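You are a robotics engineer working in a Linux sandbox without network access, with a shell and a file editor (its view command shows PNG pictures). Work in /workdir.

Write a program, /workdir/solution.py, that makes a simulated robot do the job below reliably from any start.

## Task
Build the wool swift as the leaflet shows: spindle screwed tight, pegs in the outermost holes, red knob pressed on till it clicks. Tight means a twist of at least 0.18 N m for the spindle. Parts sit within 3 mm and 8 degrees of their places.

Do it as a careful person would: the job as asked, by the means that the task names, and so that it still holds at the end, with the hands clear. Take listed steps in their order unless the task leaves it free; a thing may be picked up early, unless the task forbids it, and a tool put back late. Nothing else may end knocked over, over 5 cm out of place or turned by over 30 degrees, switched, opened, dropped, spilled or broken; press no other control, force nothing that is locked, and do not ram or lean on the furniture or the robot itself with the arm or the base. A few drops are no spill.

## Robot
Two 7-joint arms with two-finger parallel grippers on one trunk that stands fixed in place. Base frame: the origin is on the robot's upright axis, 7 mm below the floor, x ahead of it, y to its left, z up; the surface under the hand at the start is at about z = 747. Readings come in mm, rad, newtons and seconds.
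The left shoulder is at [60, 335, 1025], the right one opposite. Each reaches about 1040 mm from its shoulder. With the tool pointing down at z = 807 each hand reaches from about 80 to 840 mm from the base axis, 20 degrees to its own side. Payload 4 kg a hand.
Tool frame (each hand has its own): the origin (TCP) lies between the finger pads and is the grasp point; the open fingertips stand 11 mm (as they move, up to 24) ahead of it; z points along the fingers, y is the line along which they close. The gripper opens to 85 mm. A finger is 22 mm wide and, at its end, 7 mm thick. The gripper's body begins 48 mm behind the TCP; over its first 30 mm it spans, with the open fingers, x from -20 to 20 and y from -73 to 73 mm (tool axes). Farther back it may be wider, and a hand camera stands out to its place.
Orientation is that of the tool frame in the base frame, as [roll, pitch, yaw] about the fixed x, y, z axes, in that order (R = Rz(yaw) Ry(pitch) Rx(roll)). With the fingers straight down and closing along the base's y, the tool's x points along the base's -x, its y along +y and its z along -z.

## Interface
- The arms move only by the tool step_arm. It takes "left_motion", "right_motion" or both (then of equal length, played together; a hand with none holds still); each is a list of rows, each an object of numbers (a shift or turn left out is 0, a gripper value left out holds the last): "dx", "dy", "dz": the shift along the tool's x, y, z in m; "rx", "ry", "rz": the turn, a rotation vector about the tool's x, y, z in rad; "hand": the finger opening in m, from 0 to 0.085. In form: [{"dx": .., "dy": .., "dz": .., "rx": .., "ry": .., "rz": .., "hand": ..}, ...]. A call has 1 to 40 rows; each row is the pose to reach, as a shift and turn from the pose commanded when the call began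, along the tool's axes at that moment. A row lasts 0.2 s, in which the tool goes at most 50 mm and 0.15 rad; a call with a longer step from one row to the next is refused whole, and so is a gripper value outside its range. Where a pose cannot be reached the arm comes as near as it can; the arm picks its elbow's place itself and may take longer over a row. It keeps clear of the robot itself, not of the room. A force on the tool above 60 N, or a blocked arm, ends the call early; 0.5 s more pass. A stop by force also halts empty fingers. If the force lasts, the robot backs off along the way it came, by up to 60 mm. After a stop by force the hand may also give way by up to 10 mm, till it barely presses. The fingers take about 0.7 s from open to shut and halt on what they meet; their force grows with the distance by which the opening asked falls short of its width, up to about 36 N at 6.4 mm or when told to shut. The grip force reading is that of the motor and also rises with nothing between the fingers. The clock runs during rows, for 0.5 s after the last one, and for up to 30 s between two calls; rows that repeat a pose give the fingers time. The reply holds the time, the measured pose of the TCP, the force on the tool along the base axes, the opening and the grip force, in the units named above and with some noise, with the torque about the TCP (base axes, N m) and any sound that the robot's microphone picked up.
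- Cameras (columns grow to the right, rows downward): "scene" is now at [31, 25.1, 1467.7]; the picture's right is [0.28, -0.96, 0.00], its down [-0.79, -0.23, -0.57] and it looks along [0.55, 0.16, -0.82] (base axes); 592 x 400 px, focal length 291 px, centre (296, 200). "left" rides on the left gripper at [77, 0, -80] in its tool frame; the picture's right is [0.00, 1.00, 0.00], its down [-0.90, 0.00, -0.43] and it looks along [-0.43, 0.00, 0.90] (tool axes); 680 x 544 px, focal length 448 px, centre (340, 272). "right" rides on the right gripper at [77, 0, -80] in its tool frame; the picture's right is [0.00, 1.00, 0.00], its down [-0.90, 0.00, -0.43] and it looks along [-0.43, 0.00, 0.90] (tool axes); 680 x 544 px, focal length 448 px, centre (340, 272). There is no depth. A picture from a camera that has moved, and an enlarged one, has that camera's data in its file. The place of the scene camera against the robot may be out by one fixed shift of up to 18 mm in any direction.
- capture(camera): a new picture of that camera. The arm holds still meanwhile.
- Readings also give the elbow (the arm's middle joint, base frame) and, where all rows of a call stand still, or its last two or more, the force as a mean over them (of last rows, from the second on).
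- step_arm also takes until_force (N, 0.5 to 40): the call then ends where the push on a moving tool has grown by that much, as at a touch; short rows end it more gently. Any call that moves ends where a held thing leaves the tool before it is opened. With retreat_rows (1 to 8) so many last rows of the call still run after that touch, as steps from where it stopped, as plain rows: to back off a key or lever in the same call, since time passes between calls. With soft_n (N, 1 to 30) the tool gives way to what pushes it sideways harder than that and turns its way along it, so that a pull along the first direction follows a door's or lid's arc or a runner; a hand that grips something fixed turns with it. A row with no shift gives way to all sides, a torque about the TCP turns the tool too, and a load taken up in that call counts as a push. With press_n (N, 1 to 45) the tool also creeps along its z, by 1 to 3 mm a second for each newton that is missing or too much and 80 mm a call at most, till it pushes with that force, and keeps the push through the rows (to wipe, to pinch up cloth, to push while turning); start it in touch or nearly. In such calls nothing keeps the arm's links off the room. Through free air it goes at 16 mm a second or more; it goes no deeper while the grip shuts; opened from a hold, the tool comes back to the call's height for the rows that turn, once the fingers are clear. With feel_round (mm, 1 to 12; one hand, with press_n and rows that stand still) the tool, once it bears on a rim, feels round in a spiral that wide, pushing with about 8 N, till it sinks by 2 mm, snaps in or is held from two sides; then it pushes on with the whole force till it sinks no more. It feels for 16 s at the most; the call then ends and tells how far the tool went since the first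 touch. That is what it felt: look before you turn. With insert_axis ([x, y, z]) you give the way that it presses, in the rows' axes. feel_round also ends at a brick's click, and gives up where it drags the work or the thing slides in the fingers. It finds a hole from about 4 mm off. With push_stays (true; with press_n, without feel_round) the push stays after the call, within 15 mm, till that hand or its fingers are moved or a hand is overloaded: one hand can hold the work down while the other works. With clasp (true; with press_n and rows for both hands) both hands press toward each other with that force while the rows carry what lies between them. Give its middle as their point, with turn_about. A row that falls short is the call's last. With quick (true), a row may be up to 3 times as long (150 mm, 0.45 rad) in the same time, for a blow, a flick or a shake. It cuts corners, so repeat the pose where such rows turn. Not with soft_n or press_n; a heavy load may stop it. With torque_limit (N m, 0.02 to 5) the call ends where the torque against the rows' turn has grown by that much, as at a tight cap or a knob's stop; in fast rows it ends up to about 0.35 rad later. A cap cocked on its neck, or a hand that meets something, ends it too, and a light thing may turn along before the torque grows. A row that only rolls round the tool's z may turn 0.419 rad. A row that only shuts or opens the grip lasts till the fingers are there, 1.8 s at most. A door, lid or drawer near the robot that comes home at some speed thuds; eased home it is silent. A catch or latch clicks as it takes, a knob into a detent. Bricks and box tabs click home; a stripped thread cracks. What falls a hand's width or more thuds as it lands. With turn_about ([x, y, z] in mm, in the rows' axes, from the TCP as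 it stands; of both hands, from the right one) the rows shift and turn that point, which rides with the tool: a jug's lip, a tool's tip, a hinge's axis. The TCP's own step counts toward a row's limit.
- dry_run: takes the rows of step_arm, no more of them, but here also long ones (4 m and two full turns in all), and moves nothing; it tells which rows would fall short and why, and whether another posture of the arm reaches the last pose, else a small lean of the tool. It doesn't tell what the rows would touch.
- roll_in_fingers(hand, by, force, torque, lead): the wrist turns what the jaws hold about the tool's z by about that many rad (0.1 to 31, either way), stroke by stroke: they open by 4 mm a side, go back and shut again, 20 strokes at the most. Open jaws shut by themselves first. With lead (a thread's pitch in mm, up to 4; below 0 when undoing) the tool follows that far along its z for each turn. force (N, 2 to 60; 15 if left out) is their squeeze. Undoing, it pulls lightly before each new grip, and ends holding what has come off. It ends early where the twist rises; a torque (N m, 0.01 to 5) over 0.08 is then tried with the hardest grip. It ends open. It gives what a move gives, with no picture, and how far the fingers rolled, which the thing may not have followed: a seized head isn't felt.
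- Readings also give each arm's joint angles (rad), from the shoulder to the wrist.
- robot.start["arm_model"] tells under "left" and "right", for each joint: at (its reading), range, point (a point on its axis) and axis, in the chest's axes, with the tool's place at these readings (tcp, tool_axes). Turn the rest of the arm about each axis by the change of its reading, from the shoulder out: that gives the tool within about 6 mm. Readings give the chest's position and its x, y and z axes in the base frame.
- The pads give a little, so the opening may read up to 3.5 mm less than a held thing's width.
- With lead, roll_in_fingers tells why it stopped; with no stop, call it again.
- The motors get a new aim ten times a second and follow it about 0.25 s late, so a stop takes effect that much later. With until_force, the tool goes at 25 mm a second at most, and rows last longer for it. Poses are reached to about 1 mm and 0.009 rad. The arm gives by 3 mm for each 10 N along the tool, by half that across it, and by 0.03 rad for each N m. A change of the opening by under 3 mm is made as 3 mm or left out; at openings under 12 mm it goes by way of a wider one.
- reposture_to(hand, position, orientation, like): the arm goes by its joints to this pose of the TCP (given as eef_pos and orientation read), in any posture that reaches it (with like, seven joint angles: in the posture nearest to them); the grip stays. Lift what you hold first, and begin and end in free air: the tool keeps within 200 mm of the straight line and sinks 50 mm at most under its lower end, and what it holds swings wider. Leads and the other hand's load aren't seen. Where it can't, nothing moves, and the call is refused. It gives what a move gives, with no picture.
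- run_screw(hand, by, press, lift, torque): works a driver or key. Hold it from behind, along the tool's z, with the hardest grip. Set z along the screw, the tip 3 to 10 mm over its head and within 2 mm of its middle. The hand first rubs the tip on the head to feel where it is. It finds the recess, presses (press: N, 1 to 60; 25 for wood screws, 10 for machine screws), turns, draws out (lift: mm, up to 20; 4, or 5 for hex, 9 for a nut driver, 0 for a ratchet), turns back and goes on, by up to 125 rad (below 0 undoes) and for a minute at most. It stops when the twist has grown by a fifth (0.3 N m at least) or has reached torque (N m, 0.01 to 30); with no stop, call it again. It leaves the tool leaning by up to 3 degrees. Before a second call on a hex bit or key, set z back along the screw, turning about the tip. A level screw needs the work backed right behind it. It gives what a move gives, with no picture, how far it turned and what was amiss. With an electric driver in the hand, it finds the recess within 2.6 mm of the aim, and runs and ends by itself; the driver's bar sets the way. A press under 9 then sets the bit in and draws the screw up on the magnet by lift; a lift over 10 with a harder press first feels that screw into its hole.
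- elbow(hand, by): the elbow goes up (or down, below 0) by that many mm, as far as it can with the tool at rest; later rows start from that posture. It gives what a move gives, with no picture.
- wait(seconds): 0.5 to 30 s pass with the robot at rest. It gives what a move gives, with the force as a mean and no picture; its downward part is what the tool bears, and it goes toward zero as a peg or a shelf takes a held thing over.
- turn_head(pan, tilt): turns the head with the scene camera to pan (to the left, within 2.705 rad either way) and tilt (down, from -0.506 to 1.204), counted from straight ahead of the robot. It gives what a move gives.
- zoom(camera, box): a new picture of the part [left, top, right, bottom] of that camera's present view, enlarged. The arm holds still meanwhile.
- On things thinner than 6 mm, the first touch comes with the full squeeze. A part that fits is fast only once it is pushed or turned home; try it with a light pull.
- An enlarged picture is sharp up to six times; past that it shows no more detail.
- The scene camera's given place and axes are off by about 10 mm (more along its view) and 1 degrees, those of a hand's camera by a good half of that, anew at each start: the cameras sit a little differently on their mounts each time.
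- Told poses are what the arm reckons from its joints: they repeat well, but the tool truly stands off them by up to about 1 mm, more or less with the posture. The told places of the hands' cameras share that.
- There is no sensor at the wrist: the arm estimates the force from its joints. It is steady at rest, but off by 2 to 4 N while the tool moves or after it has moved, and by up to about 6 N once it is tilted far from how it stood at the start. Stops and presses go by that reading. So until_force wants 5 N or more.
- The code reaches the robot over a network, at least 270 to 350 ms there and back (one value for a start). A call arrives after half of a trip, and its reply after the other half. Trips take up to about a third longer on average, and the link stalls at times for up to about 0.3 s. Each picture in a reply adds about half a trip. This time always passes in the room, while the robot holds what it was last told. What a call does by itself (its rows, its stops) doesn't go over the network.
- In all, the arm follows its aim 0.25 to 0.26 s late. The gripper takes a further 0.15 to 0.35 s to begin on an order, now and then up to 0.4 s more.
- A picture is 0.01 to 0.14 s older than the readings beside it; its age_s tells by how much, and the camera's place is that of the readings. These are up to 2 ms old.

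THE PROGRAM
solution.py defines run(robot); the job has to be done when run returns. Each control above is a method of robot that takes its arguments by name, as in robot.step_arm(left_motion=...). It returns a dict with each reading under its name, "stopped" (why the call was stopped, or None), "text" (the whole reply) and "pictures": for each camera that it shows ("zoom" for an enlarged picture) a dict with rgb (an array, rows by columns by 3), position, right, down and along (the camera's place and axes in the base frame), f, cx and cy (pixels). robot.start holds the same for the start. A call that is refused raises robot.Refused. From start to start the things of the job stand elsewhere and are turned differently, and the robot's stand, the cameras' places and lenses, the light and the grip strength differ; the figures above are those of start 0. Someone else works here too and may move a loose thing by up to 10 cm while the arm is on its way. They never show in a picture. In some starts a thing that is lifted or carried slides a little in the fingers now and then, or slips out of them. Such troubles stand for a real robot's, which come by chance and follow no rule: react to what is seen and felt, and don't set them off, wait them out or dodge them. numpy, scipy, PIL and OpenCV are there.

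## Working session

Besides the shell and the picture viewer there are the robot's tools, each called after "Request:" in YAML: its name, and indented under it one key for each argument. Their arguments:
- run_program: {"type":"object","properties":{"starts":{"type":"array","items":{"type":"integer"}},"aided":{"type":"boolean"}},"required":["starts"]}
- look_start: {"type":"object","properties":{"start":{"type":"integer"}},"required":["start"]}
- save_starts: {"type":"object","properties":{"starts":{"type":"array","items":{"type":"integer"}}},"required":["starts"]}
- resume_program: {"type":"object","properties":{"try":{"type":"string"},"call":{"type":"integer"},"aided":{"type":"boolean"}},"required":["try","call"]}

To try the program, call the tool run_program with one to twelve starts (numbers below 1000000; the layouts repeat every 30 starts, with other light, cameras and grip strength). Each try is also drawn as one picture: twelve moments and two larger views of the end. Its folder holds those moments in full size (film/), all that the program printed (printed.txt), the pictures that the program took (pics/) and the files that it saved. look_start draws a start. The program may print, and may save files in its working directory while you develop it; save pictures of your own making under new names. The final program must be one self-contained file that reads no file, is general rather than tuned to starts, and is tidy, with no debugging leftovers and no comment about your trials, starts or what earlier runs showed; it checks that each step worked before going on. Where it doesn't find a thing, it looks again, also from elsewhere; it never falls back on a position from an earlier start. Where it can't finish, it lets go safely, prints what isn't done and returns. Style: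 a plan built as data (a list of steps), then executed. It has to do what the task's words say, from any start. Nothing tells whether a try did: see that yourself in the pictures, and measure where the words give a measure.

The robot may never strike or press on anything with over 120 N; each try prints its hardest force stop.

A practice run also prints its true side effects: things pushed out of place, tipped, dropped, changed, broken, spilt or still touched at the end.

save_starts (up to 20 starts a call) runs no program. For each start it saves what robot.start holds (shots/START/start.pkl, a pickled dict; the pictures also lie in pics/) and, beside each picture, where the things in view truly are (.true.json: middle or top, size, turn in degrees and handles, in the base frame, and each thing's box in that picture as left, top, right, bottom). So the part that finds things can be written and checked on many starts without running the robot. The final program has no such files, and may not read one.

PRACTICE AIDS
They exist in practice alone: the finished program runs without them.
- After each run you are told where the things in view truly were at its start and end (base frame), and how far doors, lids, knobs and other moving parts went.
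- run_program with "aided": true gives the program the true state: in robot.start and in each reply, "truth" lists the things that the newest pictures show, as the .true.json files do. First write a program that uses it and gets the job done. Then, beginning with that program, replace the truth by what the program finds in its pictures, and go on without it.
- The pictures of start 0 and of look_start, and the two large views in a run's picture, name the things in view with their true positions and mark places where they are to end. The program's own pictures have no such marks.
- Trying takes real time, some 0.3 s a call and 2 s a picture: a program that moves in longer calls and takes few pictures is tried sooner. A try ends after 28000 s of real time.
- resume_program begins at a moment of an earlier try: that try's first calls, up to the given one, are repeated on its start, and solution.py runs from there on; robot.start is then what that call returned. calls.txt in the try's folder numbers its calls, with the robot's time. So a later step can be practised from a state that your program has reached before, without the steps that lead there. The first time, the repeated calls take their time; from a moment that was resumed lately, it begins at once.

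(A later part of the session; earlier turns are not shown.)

```bash
cd /workdir && cat src/d_hand.py
```

```text
# ---------------------------------------------------------------- a hand

ROUGH_TABLE_HEIGHT = 747.0
UPPER_LINK, FORE_LINK, WRIST_LINK = 421.0, 314.0, 309.5
PALM_AND_CAMERA = np.array([[(-40, -42, -150), (40, 42, -68)], [(40, -16, -125), (100, 16, -74)],
                            [(-48, -48, -155), (78, 48, -116)], [(-50, -55, -360), (50, 55, -150)]], float)


def fingertip(gap):
    """How far the fingertips stand ahead of the tool's origin at this opening."""
    return np.sqrt(57 ** 2 - (gap / 2 - 5.9) ** 2) - 32.7


def finger_boxes(gap):
    y, tip = gap / 2, fingertip(gap)
    one = np.array([[(-11, y, tip - 38), (11, y + 8, tip)],
                    [(-8, y, tip - 38), (8, y + 16, tip - 3)],
                    [(-20, y, tip - 58), (20, y + 31, tip - 36)],
                    [(-20, y, -90), (20, max(y + 31, 62), tip - 56)]])
    return np.vstack([one, np.sort(one * (1, -1, 1), axis=1)])


def hand_boxes(gap):
    return np.vstack([finger_boxes(gap), PALM_AND_CAMERA])


def row(move):
    return dict(zip(("dx", "dy", "dz", "rx", "ry", "rz"), map(float, np.r_[move.p / 1000, turn_vector(move.R)])))


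class Hand:
    """One arm with its gripper and camera."""

    def __init__(self, robot, side, sounds):
        self.robot, self.side, self.sign = robot, side, 1 if side == "left" else -1
        self.shoulder = np.array([60.0, 335 * self.sign, 1025])
        self.rest = pointing_down((460, 510 * self.sign, ROUGH_TABLE_HEIGHT + 270), -90 * self.sign)
        self.resting_bones = self.bones(self.rest)
        self.sounds = sounds        # all that the robot has heard
        self.load = None            # the part it carries
        self.is_shut = False
        self.partner = None         # the other hand
        self.mounts, self.table_tints = [], []
        self.call("wait", seconds=0.5)
        self.view = self.picture()
        self.mount = self.told_mount = self.pose.inv @ self.view.eye

    holds_work = property(lambda self: self.is_shut and not self.load)
    twist = property(lambda self: -self.sign * self.joints[6])
    is_wound_up = property(lambda self: self.joints[1::2].min() < -3 or abs(self.joints[:6:2]).max() > 140)

    def ask(self, control, **arguments):
        try:
            reply = getattr(self.robot, control)(**arguments)
        except self.robot.Refused as refusal:
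            raise Trouble(f"{control} was refused: {refusal}")
        self.sounds += re.findall(r"\w+", str(reply.get("heard", "")))
        return reply

    def call(self, control, **arguments):
        reply = self.ask(control, **arguments)
        angles, position, self.gap, joints, self.elbow = (
            reply[f"{self.side}_{name}"] for name in ("orientation", "eef_pos", "finger_gap", "joint angles", "elbow"))
        self.pose = Pose(Rotation.from_euler("xyz", angles).as_matrix(), position)
        self.joints = np.degrees(joints)
        return reply

    def picture(self):
        return View(self.ask("capture", camera=self.side)["pictures"][self.side])

    def look(self):
        """A new view. The first few with open fingers also tell how the camera really sits on the hand."""
        self.view = self.picture()
        self.pose = self.view.eye @ self.told_mount.inv
        if len(self.table_tints) < 5:
            self.table_tints.append(self.view.greenest_tint())
        self.view.eye, self.view.table_tint = self.pose @ self.mount, np.median(self.table_tints, 0)
        if len(self.mounts) < 7 and self.gap > 84.5:
            match = tool_in_picture(self.view, self.pose)
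            if match.support > 0.75:
                error = self.told_mount.inv @ match.pose.inv @ self.view.eye
                self.mounts.append(np.r_[error.p, turn_vector(error.R)])
                self.mount = self.told_mount.nudged(np.median(self.mounts, 0))
        return self.view_from(self.pose)

    def view_from(self, pose):
        """The last picture, with the camera and the fingers where they are at this pose of the tool."""
        view = copy.copy(self.view)
        gap = min(self.gap, self.load.held_width - 1) if self.load else self.gap
        view.eye, view.covers = pose @ self.mount, [Cover(pose, grown(finger_boxes(gap), 1.5))]
        return view

    def wrist_and_elbow(self, pose):
        """Where they are at this pose of the tool, with the elbow up."""
        wrist = pose.p - WRIST_LINK * pose.z
        stretch, along = norm(wrist - self.shoulder), unit(wrist - self.shoulder)
        share = np.clip((stretch ** 2 + UPPER_LINK ** 2 - FORE_LINK ** 2) / (2 * stretch), -UPPER_LINK, UPPER_LINK)
        upward = unit(UP - along[2] * along)
        return wrist, self.shoulder + share * along + np.sqrt(UPPER_LINK ** 2 - share ** 2) * upward

    def posture(self, pose):
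        """The arm's stretch from shoulder to wrist, and the wrist's bend and twist."""
        wrist, elbow = self.wrist_and_elbow(pose)
        return norm(wrist - self.shoulder), angle_between(wrist - elbow, pose.z), bearing((wrist - elbow) @ pose.R)

    def bones(self, pose):
        """Points along the middle of the arm, from the palm to the shoulder."""
        chain = np.array([pose @ (25, 0, -100), *self.wrist_and_elbow(pose), self.shoulder])
        return np.linspace(chain[:-1], chain[1:], 7).reshape(-1, 3)

    def crowding(self, pose, partner_pose=None):
        """How near the arm comes to the other one, which rests unless it holds the work; 1 is too near."""
        other = self.partner
        bones = other.bones(partner_pose or other.pose) if partner_pose or other.holds_work else other.resting_bones
        return 155 / norm(self.bones(pose)[:, None] - bones).min()

    def cramping(self, pose):
        """How near the wrist comes to the trunk, the upper arm to upright and the forearm to the end of its roll."""
        wrist, elbow = self.wrist_and_elbow(pose)
        upper, fore = elbow - self.shoulder, unit(wrist - elbow)
        hinge = unit(np.cross(upper, fore))
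        roll = abs(bearing((pose.z @ np.cross(hinge, fore) + 0.05, pose.z @ hinge)))
        return 165 / norm(wrist[:2]), angle_between(upper, (wrist - self.shoulder) * (1, 1, 0)) / 82, roll / 125

    def reaches(self, pose):
        stretch, bend, _ = self.posture(pose)
        return 258 < stretch < 720 and bend < 110 and self.crowding(pose) < 1.05 and max(self.cramping(pose)) < 1.08

    def strain(self, *poses):
        """How awkward the worst of these poses is: about 0 to 3, or infinite when out of reach."""
        shares = np.abs([((stretch - 490) / 220, bend / 105, twist / 145, self.crowding(pose), *self.cramping(pose))
                         for pose in poses for stretch, bend, twist in [self.posture(pose)]]).max(0)
        return np.sum(shares ** 4) if shares.max() < 1 else np.inf

    def clearance(self, pose, gap, points):
        """How near the hand comes to any of the points, up to 40 mm."""
        local = pose.inv @ points
        near = local[((local > (-90, -115, -400)) & (local < (140, 115, 65))).all(1)]
        return box_distance(near, hand_boxes(gap)).min(initial=40)

    def way(self, a, b, step=40.0):
        """Poses from a to b, turning the way round that the wrist can go."""
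        def end_twist(path):
            return abs(np.unwrap([self.twist / 4] + [self.posture(pose)[2] for pose in [a, *path]], period=360)[-1])

        return min((blend(a, b, step, laps) for laps in (0, 1, -1)), key=end_twist)

    def play(self, start, poses, **options):
        return self.call("step_arm", **{f"{self.side}_motion": [row(start.inv @ pose) for pose in poses]}, **options)

    def follow(self, path, **options):
        """Plays the poses, one a row, up to a touch if until_force asks for one; gives the last reply."""
        start, batch = self.pose, 39 if options or self.load else 22
        for k in range(0, len(path), batch):
            poses = path[k:k + batch]
            reply = self.play(start, poses, **options)
            if "out of reach" in reply["text"] or "near the robot" in reply["text"]:
                self.go_back([start, *poses])
                raise Stuck(f"the {self.side} hand fell short")
            if reply["stopped"] and "as much as was asked" not in reply["stopped"] and "press_n" not in options:
                raise Trouble(f"the {self.side} hand was stopped: {reply['stopped']}")
            if reply["stopped"]:
                break
            start = poses[-1]
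        return reply

    def go_back(self, path):
        """Returns to the start of a path along which the hand got stuck."""
        k = np.argmin([norm(pose.p - self.pose.p) + 300 * norm(turn_vector(pose.R.T @ self.pose.R)) for pose in path])
        back = path[max(k - 1, 0)::-1]
        self.play(self.pose, (blend(self.pose, back[0], 40) + back)[:40])

    def move(self, goal, step=40.0):
        self.follow(self.way(self.pose, goal, step) + [goal])

    def raise_elbow(self):
        if norm(self.elbow - self.wrist_and_elbow(self.pose)[1]) > 35:
            self.call("elbow", hand=self.side, by=200)

    def settle(self, goal, within=0.3):
        """Moves to the goal and corrects what is left over."""
        for _ in range(4):
            miss = goal.p - self.pose.p
            if norm(miss[:2]) < within and abs(miss[2]) < 1.5 and norm(turn_vector(goal.R.T @ self.pose.R)) < 0.012:
                return
            self.move(goal, 15)

    def lower(self, height, force, step, tries=4):
        """Goes straight down to that height or to a touch that proves real; gives how far short it ends."""
        for _ in range(tries):
            before = self.pose.p[2]
            reply = self.follow(self.way(self.pose, self.pose.raised(height - before), step), until_force=force)
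            if not reply["stopped"] or self.pose.p[2] > before - 2 or self.pose.p[2] < height + 1:
                break
        return self.pose.p[2] - height

    def press(self, force, seconds, drag=0.0, **options):
        """Pushes straight down with that force, at first in one place, then along the drag."""
        poses = [self.pose] * (5 * seconds - 1) + blend(self.pose, self.pose.shifted(drag), 4)
        self.follow(poses, press_n=force, insert_axis=list(map(float, -self.pose.R[2])), **options)

    @contextmanager
    def standing_firm(self):
        """A hand that holds the work gives way when the other one is stopped by a touch; this brings it back."""
        pose = self.pose
        yield
        if self.holds_work:
            self.call("wait", seconds=0.5)
            self.settle(pose, 1)

    def grip(self, gap):
        if self.is_shut or abs(gap - self.gap) > 3:
            self.call("step_arm", **{f"{self.side}_motion": [{"hand": gap / 1000}]})
        self.is_shut = gap == 0

    def grasp(self, width):
        self.grip(0)
        if not -4 < self.gap - width < 5:
            raise Trouble(f"the {self.side} fingers did not close on the part")
```

```bash
cd /workdir && cat src/e_bench.py
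```

```text
# ---------------------------------------------------------------- looking and moving among the parts

USUAL_POSTURE = [-0.4, 0.35, 0.0, 1.55, 0.0, 1.25, 2.0]
WALL_ROOM = 105.0       # how far the wrist may pass the table's left edge, beside which there is a wall


def first(option):
    return option[0]


def cheapest(options, what):
    """The option of least cost among (cost, ...) tuples, without the cost."""
    cost, *option = min(options, key=first, default=(np.inf,))
    if cost == np.inf:
        raise NoWay(f"there is no way to {what}")
    return option


class Bench:
    """What is known of the table and the parts, and how the hands get about without touching them."""

    def __init__(self, robot):
        self.sounds = []
        self.hands = self.left, self.right = [Hand(robot, side, self.sounds) for side in ("left", "right")]
        self.left.partner, self.right.partner = self.right, self.left
        self.parts = {name: Part(name, shape) for name, shape in KIT.items()}
        self.table = None
        self.head_error = Pose()
        self.last_views = deque(maxlen=2)
        self.setbacks = 0           # how often the present step has failed

    def whim(self):
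        """A random cost, so that a step that keeps failing is not tried the same way each time."""
        return random.random() * np.clip(self.setbacks - 1, 0, 2)

    def idle_hands(self, *parts):
        """The hands that hold nothing, or only one of these parts."""
        return [hand for hand in self.hands if not hand.is_shut or hand.load in parts]

    def others(self, *parts):
        return [other for other in self.parts.values() if other.place and other not in parts]

    def obstacles(self, *parts, above=-np.inf):
        """Points on everything that stands on the table, but for these parts."""
        points = np.vstack([self.table.clutter, *(other.skin for other in self.others(*parts))])
        return points[points[:, 2] > above]

    def covers(self, part=None, margin=1.0):
        """What may hide the part's outline: things before it, and things of much the same colour behind it."""
        def depth(other):
            return np.inf if part and unlikeness(other.shape.tint[0], part.shape.tint) < 1.5 else 1

        return [*(Cover(other.pose, grown(other.shape.boxes, margin), depth(other)) for other in self.others(part)),
                *(Cover(hand.pose, grown(hand_boxes(hand.gap), 2)) for hand in self.hands if hand.holds_work)]

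    def is_aloft(self, pose, gap):
        """Whether a hand at this pose keeps off the wall and, but for its fingertips, off the table."""
        corners, wrist = box_corners(hand_boxes(gap)), pose.advanced(-WRIST_LINK).p
        return ((pose @ corners[corners[:, 2] < 0])[:, 2].min() > self.table.height + 5
                and wrist[1] < max(np.interp(wrist[0], *self.table.left_edge) + WALL_ROOM, self.left.rest.p[1] + 20))

    def is_free(self, hand, pose, points, at_a_pinch=False):
        """Whether the hand and its load can be at this pose with room to spare."""
        room = hand.clearance(pose, hand.gap, points)
        if hand.load:
            corners = hand.load.shape.corners
            box = np.array([(corners.min(0), corners.max(0))])
            room = box_distance((pose @ hand.load.place).inv @ points, box).min(initial=room)
        return (room > 6 if at_a_pinch else room > 12 and hand.reaches(pose)) and self.is_aloft(pose, hand.gap)

    def travel(self, hand, goal):
        """Goes to the goal, if need be by way of rest; the other hand makes room first, unless it holds the work."""
        if not hand.partner.holds_work:
            self.park(hand.partner)
        if not hand.is_wound_up:
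            with suppress(Stuck):
                return self.fly(hand, goal)
        self.park(hand)
        self.fly(hand, goal)

    def routes(self, hand, goal):
        """Lists of poses to pass between going up and coming down: the lowest first, then those by a detour."""
        start, upper = hand.pose, max(hand.pose.p[2], goal.p[2])
        for height in np.arange(min(start.p[2], goal.p[2]), self.table.height + 420, 20):
            a, b = (pose.raised(max(0, height - pose.p[2])) for pose in (start, goal))
            yield [a, b]
            if hand.load and height >= upper + 70:
                # A load is rather drawn aside, to where it has room to turn, than lifted high.
                way = [pose.raised(-70) for pose in [a, *hand.way(a, b)]]
                marks = way[len(way) // 2], way[0], way[-1]
                for y, x, aim, place in itertools.product((0, 100, -100), (0, -70, -140, 70, -210), marks, marks):
                    yield [way[0], Pose(aim.R, place.p + (x, y, 0)), way[-1]]
        stops = [pointing_down((x, y * hand.sign, self.table.height + up), heading)
                 for up in (200, 280) for x, y in ((480, 250), (420, 60), (480, 450)) for heading in range(0, 360, 45)]
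        for stop, (first_lift, last_lift) in itertools.product(stops, itertools.product((0, 60, 130), repeat=2)):
            if hand.strain(stop) < 1.5:
                yield [start.raised(first_lift), stop, goal.raised(last_lift)]

    def fly(self, hand, goal):
        """Goes up no farther than needed, across, and down to the goal; with a load it goes gently."""
        points, step = self.obstacles(hand.load), 15 if hand.load else 40
        for at_a_pinch, route in ((each, route) for each in (False, True) for route in self.routes(hand, goal)):
            legs = list(itertools.pairwise(route))
            poses = itertools.chain(route, (pose for leg in legs for pose in hand.way(*leg, 15)))
            if all(self.is_free(hand, pose, points, at_a_pinch) for pose in poses):
                path = [pose for leg in [(hand.pose, route[0]), *legs] for pose in hand.way(*leg, step)]
                hand.follow(path + blend(route[-1], goal, min(step, 30)) + [goal])
                hand.raise_elbow()
                return hand.settle(goal, 2)
        raise NoWay(f"there is no free way for the {hand.side} hand")

    def park(self, hand):
        """Goes aside, out of the head's view, and there takes up the arm's usual posture."""
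        if norm(hand.pose.p - hand.rest.p) > 20:
            self.fly(hand, hand.rest) if self.table else hand.move(hand.rest)
        if hand.is_wound_up:
            with suppress(Trouble):
                hand.call("reposture_to", hand=hand.side, position=hand.rest.p.tolist(), like=USUAL_POSTURE,
                          orientation=Rotation.from_matrix(hand.rest.R).as_euler("xyz").tolist())

    def view_of(self, point, distance, leans=(15, 30, 45, 60), hands=None, dislike=lambda eye: 0):
        """A picture of the point from a hand's camera, which stays short of it if it is too far away."""
        points, hands = self.obstacles(), hands or [hand for hand in self.hands if not hand.holds_work]
        options = []
        for hand, heading, lean, short in itertools.product(hands, ANY_HEADING, leans, (0, 50, 110)):
            pose = pointing_down((-short, 0, 0), heading, lean)
            pose = pose.shifted(point - pose.R @ (hand.mount @ (0, -0.17 * distance, distance)))
            cost = (hand.strain(pose) + abs(lean - leans[0]) / 30 + dislike(pose @ hand.mount) + 5 * bool(hand.load)
                    + (norm(pose.p - hand.pose.p) + abs(wrap(heading - hand.pose.heading))) / 400 + short / 35)
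            options.append((cost + self.whim(), hand, pose))
        free = (option for option in sorted(options, key=first) if self.is_free(*option[1:], points))
        hand, pose = cheapest(itertools.islice(free, 1), "look there")
        self.travel(hand, pose)
        if not hand.load:
            hand.grip(85)
        self.last_views.append(hand.look())
        return self.last_views[-1]

    def overviews(self):
        """Enlarged pictures of the whole table from the head."""
        for hand in self.hands:
            self.park(hand)
        self.left.call("turn_head", pan=0.05, tilt=0.9)
        whole = View(self.left.ask("capture", camera="scene")["pictures"]["scene"])
        size = np.round(whole.size / 2)
        views = []
        for x, y in ((590, 0), (590, 380), (590, -380), (370, 270), (370, -270)):
            corner = np.clip(np.round(whole.project((x, y, ROUGH_TABLE_HEIGHT)) - size / 2), 0, whole.size - size)
            box = [int(k) for k in (*corner, *(corner + size))]
            views.append(View(self.left.ask("zoom", camera="scene", box=box)["pictures"]["zoom"]))
        for view in views:
            view.eye, view.table_tint = self.head_error @ view.eye, views[0].greenest_tint()
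        return views

    def sightings(self, part, views):
        """Spots where the head's pictures seem to show a loose part, the likeliest first."""
        matches = [match for view in views
                   for match in search(part, view, self.table, self.table.bounds, self.covers(part, 4))]
        spots = []
        for match in sorted(matches, key=lambda match: -match.support):
            spot = match.pose @ part.shape.middle
            if match.support > 0.4 and all(norm(spot - other) > 40 for other in spots):
                spots.append(spot)
        return spots[:4]

    def check(self, part, view, slack=None, frame=None, needed=STILL_THERE, moves=None, margin=0.15):
        """Whether the view shows the part where it should be, or better by the margin after one of the moves;
        if so, its place is brought up to date."""
        shape, covers = part.shape, self.covers(part)
        guess = part.pose if part.carrier else self.table.settled(shape, part.pose)
        if slack is None and not shape.is_round:
            slack = (4, 4, 0.5, 0, 0, 4)
        elif slack is None and guess.tilt > 30:
            slack = (3, 3, 0.5, 4, 0, 8)
        elif slack is None and shape is PEG:
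            # It may lean in its hole, and its lower half mirrors the block too well to be seen.
            slack, frame = (1, 1, 0.5, 5, 5, 0), Pose(p=(0, 0, 8))
            covers.append(Cover(guess, np.array([[(-60, -60, 49), (60, 60, 50)]])))
        slack = np.array(slack or (3, 3, 0.5, 0, 0, 0))
        match = fit(shape, guess, [view], 0.4 * slack, covers, frame)
        if match.support + margin < 1:
            moves = moves or [Pose(p=shift) for shift in nearby(slack)]
            moved = best_match(fit(shape, guess @ move, [view], slack, covers, frame) for move in moves)
            if moved.support > max(0.65, match.support + margin * (match.support >= needed)):
                match = moved
        if match.support >= needed:
            part.put(match.pose, part.carrier)
        return match.support >= needed

    def examine(self, part, point):
        """Whether close looks from two sides find the part at or near the point."""
        shape, covers = part.shape, self.covers(part, 2.5)
        distance = 280 if shape.is_round else 350
        view = self.view_of(point, distance)
        if part.place and part.skin[:, 2].min() < self.table.height + 4 and self.check(part, view, needed=0.85):
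            return True
        sightings = search(part, view, self.table, (point - 320, point + 320), covers)[:6]
        if sightings and sightings[0].support > 0.4 and norm((sightings[0].pose @ shape.middle - point)[:2]) > 60:
            point = sightings[0].pose @ shape.middle
        elif not (sightings or part.place):
            return False
        views = [view, self.view_of(point, distance, dislike=lambda eye: abs(norm(eye.p - view.eye.p) - 150) / 30)]
        match = triangulate(shape, [sighting.pose for sighting in sightings], views, covers)
        if part.place:
            # It may have dropped straight down, into a hole or onto a pin.
            fallen = [part.pose.raised(-drop) for drop in np.arange(0, part.pose.p[2] - self.table.height, 10)]
            match = best_match([match, *(fit(shape, p, views[1:], (1.5, 1.5, 5, 3, 3, 3), covers) for p in fallen)])
        if match.support >= FOUND:
            # Both its ends look alike, but what it carries would be looked for at the wrong one.
            is_reversed = part.place and not shape.is_round and match.pose.x @ part.pose.x < 0
            part.put(match.pose.spun(180) if is_reversed else match.pose)
        return match.support >= FOUND

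    def find(self, part, views=None):
        """Looks for a part where it was, then from the head, then all over the table from close by."""
        def spots():
            if part.place:
                yield np.r_[part.middle[:2], self.table.height + 20]
            yield from self.sightings(part, views or self.overviews())
            grid = np.array([(x, y, self.table.height) for y in range(-500, 700, 220) for x in (350, 550, 750)])
            yield from grid[self.table.bears(grid)]

        for spot in spots():
            with suppress(NoWay):
                if self.examine(part, spot):
                    return spot
        raise Trouble(f"the {part.name} is nowhere to be seen")

    def survey(self):
        """Finds the table and the parts, and puts the head's camera right by what the hands see."""
        views = self.overviews()
        self.table = Table(views, ROUGH_TABLE_HEIGHT)
        for part in self.parts.values():
            part.put(None)
        for hand in self.hands:
            for x in (480, 540):
                self.view_of(np.array([x, 100 * hand.sign, self.table.height]), 350, (30, 15), [hand])
        large = [part for part in self.parts.values() if not part.shape.is_round]
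        shifts, heights = [], []
        for part in large:
            spot = self.find(part, views)
            shifts.append(part.middle - spot)
            heights += [fit(part.shape, level(part.pose.p, part.pose.heading), [view], (5, 5, 8, 0, 0, 2)).pose.p[2]
                        for view in self.last_views]
        self.table.height = np.median(heights)
        for part in large:
            part.put(level((*part.middle[:2], self.table.height), part.pose.heading))
        self.head_error = camera_error(views, large[:4], np.median(shifts, 0)) @ self.head_error
        for name, place in PLACES_ON_BLOCK.items():
            self.parts[name].place, self.parts[name].carrier = Pose(p=place), self.parts["block"]
        self.check_block(either_way=True)
        views = self.overviews()
        self.find(self.parts["spindle"], views)
        self.table = Table(views, self.table.height, self.covers(margin=22))

    def check_block(self, either_way=False):
        """Looks at what stands on the block, which also tells which way round that lies."""
        block = self.parts["block"]
        riders = [part for part in self.parts.values() if part.carrier is block]
        view = self.view_of(block.middle, 330)
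        self.check(block, view)
        if either_way:
            ways = block.pose, block.pose.spun(180)
            block.put(max(ways, key=lambda pose: sum(
                fit(part.shape, pose @ part.place, [view], (3, 3, 1, 1, 1, 0)).support for part in riders)))
        for part in [part for part in riders if not self.check(part, view)]:
            if not self.check(part, self.view_of(part.middle, 280, dislike=lambda eye: eye.z @ view.eye.z * 5)):
                part.put(part.pose)
                self.find(part)
```

```bash
cd /workdir && cat src/f_handling.py
```

```text
# ---------------------------------------------------------------- picking and placing

def grips(shape, pose):
    """The ways to take hold of a part that lies so: (cost, the tool's pose in the part's frame)."""
    if shape.is_round:
        rest, (height, width, bite) = Pose(), shape.pinch
    else:
        rest = max(map(shape.resting, QUARTERS), key=lambda rest: (pose @ rest.inv).z[2])
        _, width, height = np.ptp(rest @ shape.corners, axis=0) / (1, 1, 2)
        bite = min(height - 2, 7)
    floor, tip = (pose @ shape.corners)[:, 2].min(), fingertip(width)
    if not shape.is_round:
        ways = [((back - 35) / 40 + lean / 30, back, heading, lean)
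                for back in (35, 55, 75) for heading in (0, 180) for lean in (0, 20, 35)]
    elif pose.tilt < 30:
        ways = [(abs(lean) / 10, 0, heading, lean) for heading in ANY_HEADING for lean in (0, 25, -20)]
    else:
        ways = [(abs(lean - 45) / 30, 0, bearing(pose.R[2]) + heading, side * lean) for heading in (0, 180)
                for side in (1, -1) for lean in (36, 45, 54, 70, 90, 110, 135)]
        ways += [(3, 0, heading, side * 135) for heading in ANY_HEADING for side in (1, -1) if pose.tilt > 150]
    for cost, back, heading, lean in ways:
        grip = rest.inv @ pointing_down(height * UP - back * towards(heading), heading, lean).advanced(bite - tip)
        tool = pose @ grip
        if tool.z[2] < -0.55 and abs(tool.y[2]) < (0.2 if lean else 1 if shape.is_round else 0.3):
            sunk = floor + 1.5 + 4.3 - (tool @ [(6.7, 0, tip - 4.3), (-6.7, 0, tip - 4.3)])[:, 2].min()
            yield cost + 2 * max(0, -tool.x[2] - 0.3), grip.advanced(max(0, sunk) / tool.z[2])


class Handler(Bench):
    """Takes parts up and puts them down."""

    def access(self, hand, tool, width, points):
        """What it costs to come straight down to this pose round something so wide, and the opening to use."""
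        strain = hand.strain(tool, tool.raised(60)) + self.whim()
        if strain == np.inf or not self.is_aloft(tool, width):
            return np.inf, None
        options = []
        for play in (22, 14, 8):
            room = min(hand.clearance(tool.raised(lift), width + play, points) for lift in (0, 25, 60))
            options.append((strain + 8 / play + (12 / room if room > 2.5 else np.inf), width + play))
        return min(options)

    def points_about(self, part, pose):
        """The obstacles that stand higher than the part's underside at this pose."""
        return self.obstacles(part, above=(pose @ part.shape.corners)[:, 2].min() + 4)

    def best_goal(self, hand, part, grip, goals):
        """The cost and the number of the goal that suits this grip best."""
        strains = [hand.strain(goal @ grip) for goal in goals]
        best = np.inf, 0
        for k in np.argsort(strains):
            if strains[k] + 0.8 >= best[0]:
                break
            points = self.points_about(part, goals[k])
            best = min(best, (self.access(hand, goals[k] @ grip, part.shape.width(grip), points)[0], k))
        return best

    def transfers(self, part, pose, goals):
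        """The ways to take a part from this pose to one of the goals: (cost, hand, grip, opening)."""
        points = self.points_about(part, pose)
        picks = []
        for (cost, grip), hand in itertools.product(grips(part.shape, pose), self.idle_hands(part)):
            effort, gap = self.access(hand, pose @ grip, part.shape.width(grip), points)
            picks.append((cost + effort, hand, grip, gap))
        best = np.inf
        for cost, hand, grip, gap in sorted(picks, key=first):
            if cost + 1 >= best:
                break
            cost += self.best_goal(hand, part, grip, goals)[0]
            best = min(best, cost)
            yield cost, hand, grip, gap

    def close_on(self, hand, tool, width):
        """Comes straight down to the pose and shuts the fingers on something so wide."""
        hand.settle(tool.raised(hand.pose.p[2] - tool.p[2]), 0.6)
        if hand.lower(tool.p[2], 8, 4) > 3:
            raise Trouble(f"the {hand.side} fingers met something on their way down")
        hand.settle(tool, 0.5)
        hand.grasp(width)

    def pick(self, part, goals):
        """Takes a part up so that it can be put at one of the goals; gives the hand."""
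        hand, grip, gap = cheapest(self.transfers(part, part.pose, goals), f"take the {part.name}")
        self.travel(hand, (part.pose @ grip).raised(70))
        hand.grip(85 if part.shape is not PEG else gap)
        if not self.check(part, hand.look()):
            raise Trouble(f"the {part.name} is not where it was")
        tool = part.pose @ grip
        effort, gap = self.access(hand, tool, part.shape.width(grip), self.points_about(part, part.pose))
        if effort == np.inf:
            raise Trouble(f"the {part.name} cannot be taken as planned")
        hand.grip(gap)
        self.close_on(hand, tool, part.shape.width(grip))
        hand.load, part.place, part.carrier = part, grip.inv, hand
        hand.move(hand.pose.shifted(30 * (part.pose.z if part.pose.tilt < 30 else UP)), 8)
        return hand

    def check_load(self, hand, view):
        """Whether it is seen how the load sits in the fingers, in which it may have slid or swung."""
        part = hand.load
        if hand.gap < part.held_width - 8:
            raise Trouble(f"the {part.name} has left the fingers")
        grip, along = part.place.inv, UP if part.shape.is_round else towards(0)
        across, count = unit(np.cross(along, grip.y)), 2 if part.shape.is_round else 14
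        pinch = Pose(np.column_stack([along, np.cross(across, along), across]), grip @ (0, 0, 12))
        slides = sorted(6 * np.arange(-count, count + 1), key=abs)
        moves = [Pose(p=side * across) @ pinch.nudged((0, 0, 0, 0, swung, 0)) @ pinch.inv @ Pose(p=slide * along)
                 for side, swung in ((0, 0), (5, 0), (-5, 0), (0, 0.15), (0, -0.15)) for slide in slides]
        return self.check(part, view, (3, 0.9, 2.4, 1, 3, 0.5), pinch, moves=moves, margin=0.3)

    def let_go(self, hand, play=14):
        """Opens the fingers a little and lifts them off."""
        if hand.load:
            hand.load.put(hand.load.pose)
            hand.load = None
        hand.grip(min(85, hand.gap + play))
        hand.move(hand.pose.raised(np.clip(self.table.height + 225 - hand.pose.p[2], 0, 75)), 15)

    def lay_down(self, hand, goals):
        """Puts the load on the table at the handiest of the goals."""
        part = hand.load
        goal = goals[cheapest([self.best_goal(hand, part, part.place.inv, goals)], f"put the {part.name} down")[0]]
        self.travel(hand, (goal @ part.place.inv).raised(35))
        self.check_load(hand, hand.look())
        tool = goal @ part.place.inv
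        hand.settle(tool.raised(25), 1)
        if hand.lower(tool.p[2] - 0.5, 8, 2) > 10:
            raise Trouble(f"something lies under the {part.name}")
        self.let_go(hand)
        part.put(goal)
        if not self.check(part, hand.look(), needed=0.8):
            self.find(part)

    def resting_places(self, part, *keep_off):
        """Poses on the table, in easy reach, with the most room about them: a few for each heading."""
        rolls = part.shape.rests[:2] if part.shape.is_round else [90 * round(bearing(part.pose.R[2, :0:-1]) / 90)]
        anything, places = KDTree(np.vstack([self.obstacles(part), *keep_off])[:, :2]), []
        grid = np.array([(x, y, self.table.height) for x in range(400, 700, 30) for y in range(-360, 481, 30)])
        grid = grid[self.table.bears(grid, 90)]
        for rest, heading in itertools.product(map(part.shape.resting, rolls), range(0, 360, 45)):
            points = grid[:, None] + level((0, 0, 0), heading) @ rest @ part.shape.skin[::5]
            room = anything.query(points[..., :2])[0].min(1) * self.table.bears(points).all(1)
            for _ in range(4):
                spot = grid[np.argmax(room)]
                places += [level(spot, heading) @ rest] * int(room.max() > 20)
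                room[norm(grid - spot) < 100] = 0
        return places

    def lay_ready(self, part, goals, *keep_off):
        """Lays a part down in a free place, turned so that it is easily taken to one of the goals."""
        stops = self.resting_places(part, *keep_off)
        costs = [min((way[0] for way in self.transfers(part, stop, goals)), default=np.inf) for stop in stops]
        for extra in (1, 3, np.inf):
            handy = [stop for stop, cost in zip(stops, costs) if cost <= min(costs) + extra]
            with suppress(NoWay):
                hand = part.carrier if part.carrier in self.hands else self.pick(part, handy)
                return self.lay_down(hand, handy)
        if not any(hand.is_shut for hand in self.hands):
            self.push_free(part) if part.shape.is_round else self.drag_free(part)
        raise NoWay(f"the {part.name} could not be taken where it lay")

    def shoves(self, part, points):
        """The ways in which a part can slide to a roomier spot: (cost, direction, length)."""
        solid, flat = KDTree(points), KDTree(points[:, :2])
        lengths = (40, 80, 120) if part.shape.is_round else (25, 50, 80, 120, 180, 240)
        for way, length in itertools.product(towards(part.pose.heading + np.arange(0, 360, 30)), lengths):
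            gaps = [solid.query(part.skin + gone * way)[0].min() for gone in spaced(0, length)]
            goal = part.middle + length * way
            before, after = flat.query([part.middle[:2], goal[:2]])[0]
            if min(gaps) > min(gaps[0] - 2, 5) and after > before + 10 and self.table.bears(goal, 60):
                yield 400 / min(after, 70) + length / 60, way, length

    def push_free(self, part):
        """Shoves a part, with the shut fingertips, out of a spot where the fingers cannot get round it."""
        points, floor = self.points_about(part, part.pose), part.skin[:, 2].min()
        everything = np.vstack([points, part.skin])
        stances = [pointing_down((0, 0, 0), side, lean).spun(spin).R
                   for side in range(0, 360, 30) for lean in (15, 35, 55) for spin in QUARTERS]

        def is_clear(a, b, near):
            return all(self.left.clearance(pose, 0, near) > 2 for pose in [a, *blend(a, b, 15)])

        def options():
            for cost, way, length in sorted(self.shoves(part, points), key=first)[:10]:
                line = part.middle - np.outer(range(0, 300, 3), way)
                gaps = box_distance(part.pose.inv @ line, part.shape.boxes)
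                for R, back, aside in itertools.product(stances, (16, 30), (0, 5, -5)):
                    tip = np.r_[line[gaps > back][0, :2], floor + 2 + 8 * abs(R[2, :2]).sum()]
                    start = Pose(R, tip + aside * np.cross(way, UP)).advanced(-fingertip(0))
                    above, end = start.advanced(-80), start.shifted((length + 8) * way)
                    if self.is_aloft(start, 0) and is_clear(start, above, everything) and is_clear(start, end, points):
                        for hand in self.hands:
                            effort = hand.strain(above, start, end) + abs(aside) / 5 + back / 30 + self.whim()
                            yield cost + effort, hand, above, start, end

        hand, above, start, end = cheapest(options(), f"get at the {part.name}")
        hand.grip(20)
        self.travel(hand, above.advanced(-30))
        hand.grip(0)
        hand.follow(blend(hand.pose, start, 4) + blend(start, end, 3), until_force=10)
        hand.move(hand.pose.advanced(-110), 10)
        hand.grip(20)
        part.put(part.pose.shifted(end.p - start.p))

    def drag_free(self, bar):
        """Draws a bar away from its neighbours, with the shut fingertips pressed on top of it."""
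        way, length = cheapest(self.shoves(bar, self.points_about(bar, bar.pose)), f"get at the {bar.name}")
        near = bar.skin[abs(bar.shape.skin[:, 0] - np.copysign(26, bar.pose.x @ way)) < 6]
        self.push_down(near[near[:, 2] > near[:, 2].max() - 3].mean(0), 7, length * way)
        bar.put(bar.pose.shifted(length * way + 5 * UP))

    def hand_over(self, bar):
        """Rights a bar that has fallen over, by passing it from one hand to the other."""
        roll = 45 * round(bar.pose.tilt / 90)
        offers = [level((470, y, self.table.height + up), heading) @ bar.shape.resting(side * roll) for side in (1, -1)
                  for y in (-40, 80) for up in (90, 140, 200) for heading in (0, 30, 150, 180, 210, 330)]
        giver = bar.carrier if bar.carrier in self.hands else self.pick(bar, offers)
        taker, points, held = giver.partner, self.obstacles(bar), bar.place.inv

        def options():
            for offer, (cost, grip) in itertools.product(offers, grips(bar.shape, Pose())):
                given, taken = offer @ held, offer @ grip
                if abs(grip.p[0] - held.p[0]) > 85 and taker.crowding(taken, given) < 0.92:
                    cost += giver.strain(given) + taker.strain(taken, taken.advanced(-70)) + offer.p[2] / 100
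                    if cost < np.inf and self.is_free(giver, given, points) and self.is_free(taker, taken, points):
                        yield cost, given, grip

        given, grip = cheapest(options(), f"turn the {bar.name} over")
        self.travel(giver, given)
        self.check_load(giver, giver.look())
        taker.grip(60)
        self.fly(taker, (bar.pose @ grip).advanced(-70))
        taker.move(bar.pose @ grip, 6)
        taker.grasp(bar.shape.width(grip))
        giver.load, taker.load, bar.place, bar.carrier = None, bar, grip.inv, taker
        giver.grip(60)
        giver.move(giver.pose.advanced(-80), 15)

    def take(self, part, goals):
        """Gets a part into a hand, ready for one of the goals; one that lies awkwardly is first laid down anew."""
        with suppress(NoWay):
            if not part.shape.is_round and part.pose.tilt > 45:
                self.hand_over(part)
            if part.carrier not in self.hands:
                return self.pick(part, goals)
            if self.best_goal(part.carrier, part, part.place.inv, goals)[0] < np.inf:
                return part.carrier
        self.lay_ready(part, goals)
        return self.pick(part, goals)

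    def push_down(self, point, force, drag=0.0):
        """Presses on a point with the shut fingertips, and drags it along so far."""
        points = self.obstacles(above=point[2] + 4)
        tools = [pointing_down(point + fingertip(0) * UP, heading) for heading in ANY_HEADING]
        hand, tool = cheapest([(max(hand.strain(pose.raised(40)) + 12 / max(hand.clearance(pose, 0, points), 0.1)
                                    for pose in (tool, tool.shifted(drag))), hand, tool)
                               for hand in self.idle_hands() for tool in tools], "press there")
        self.travel(hand, tool.raised(25))
        hand.grip(0)
        hand.settle(tool.raised(10), 0.6)
        with hand.partner.standing_firm():
            hand.lower(tool.p[2] - 1, 6, 1.5, tries=1)
        hand.press(force, 3, drag)
        hand.move(hand.pose.raised(45), 8)
        hand.grip(85)
```

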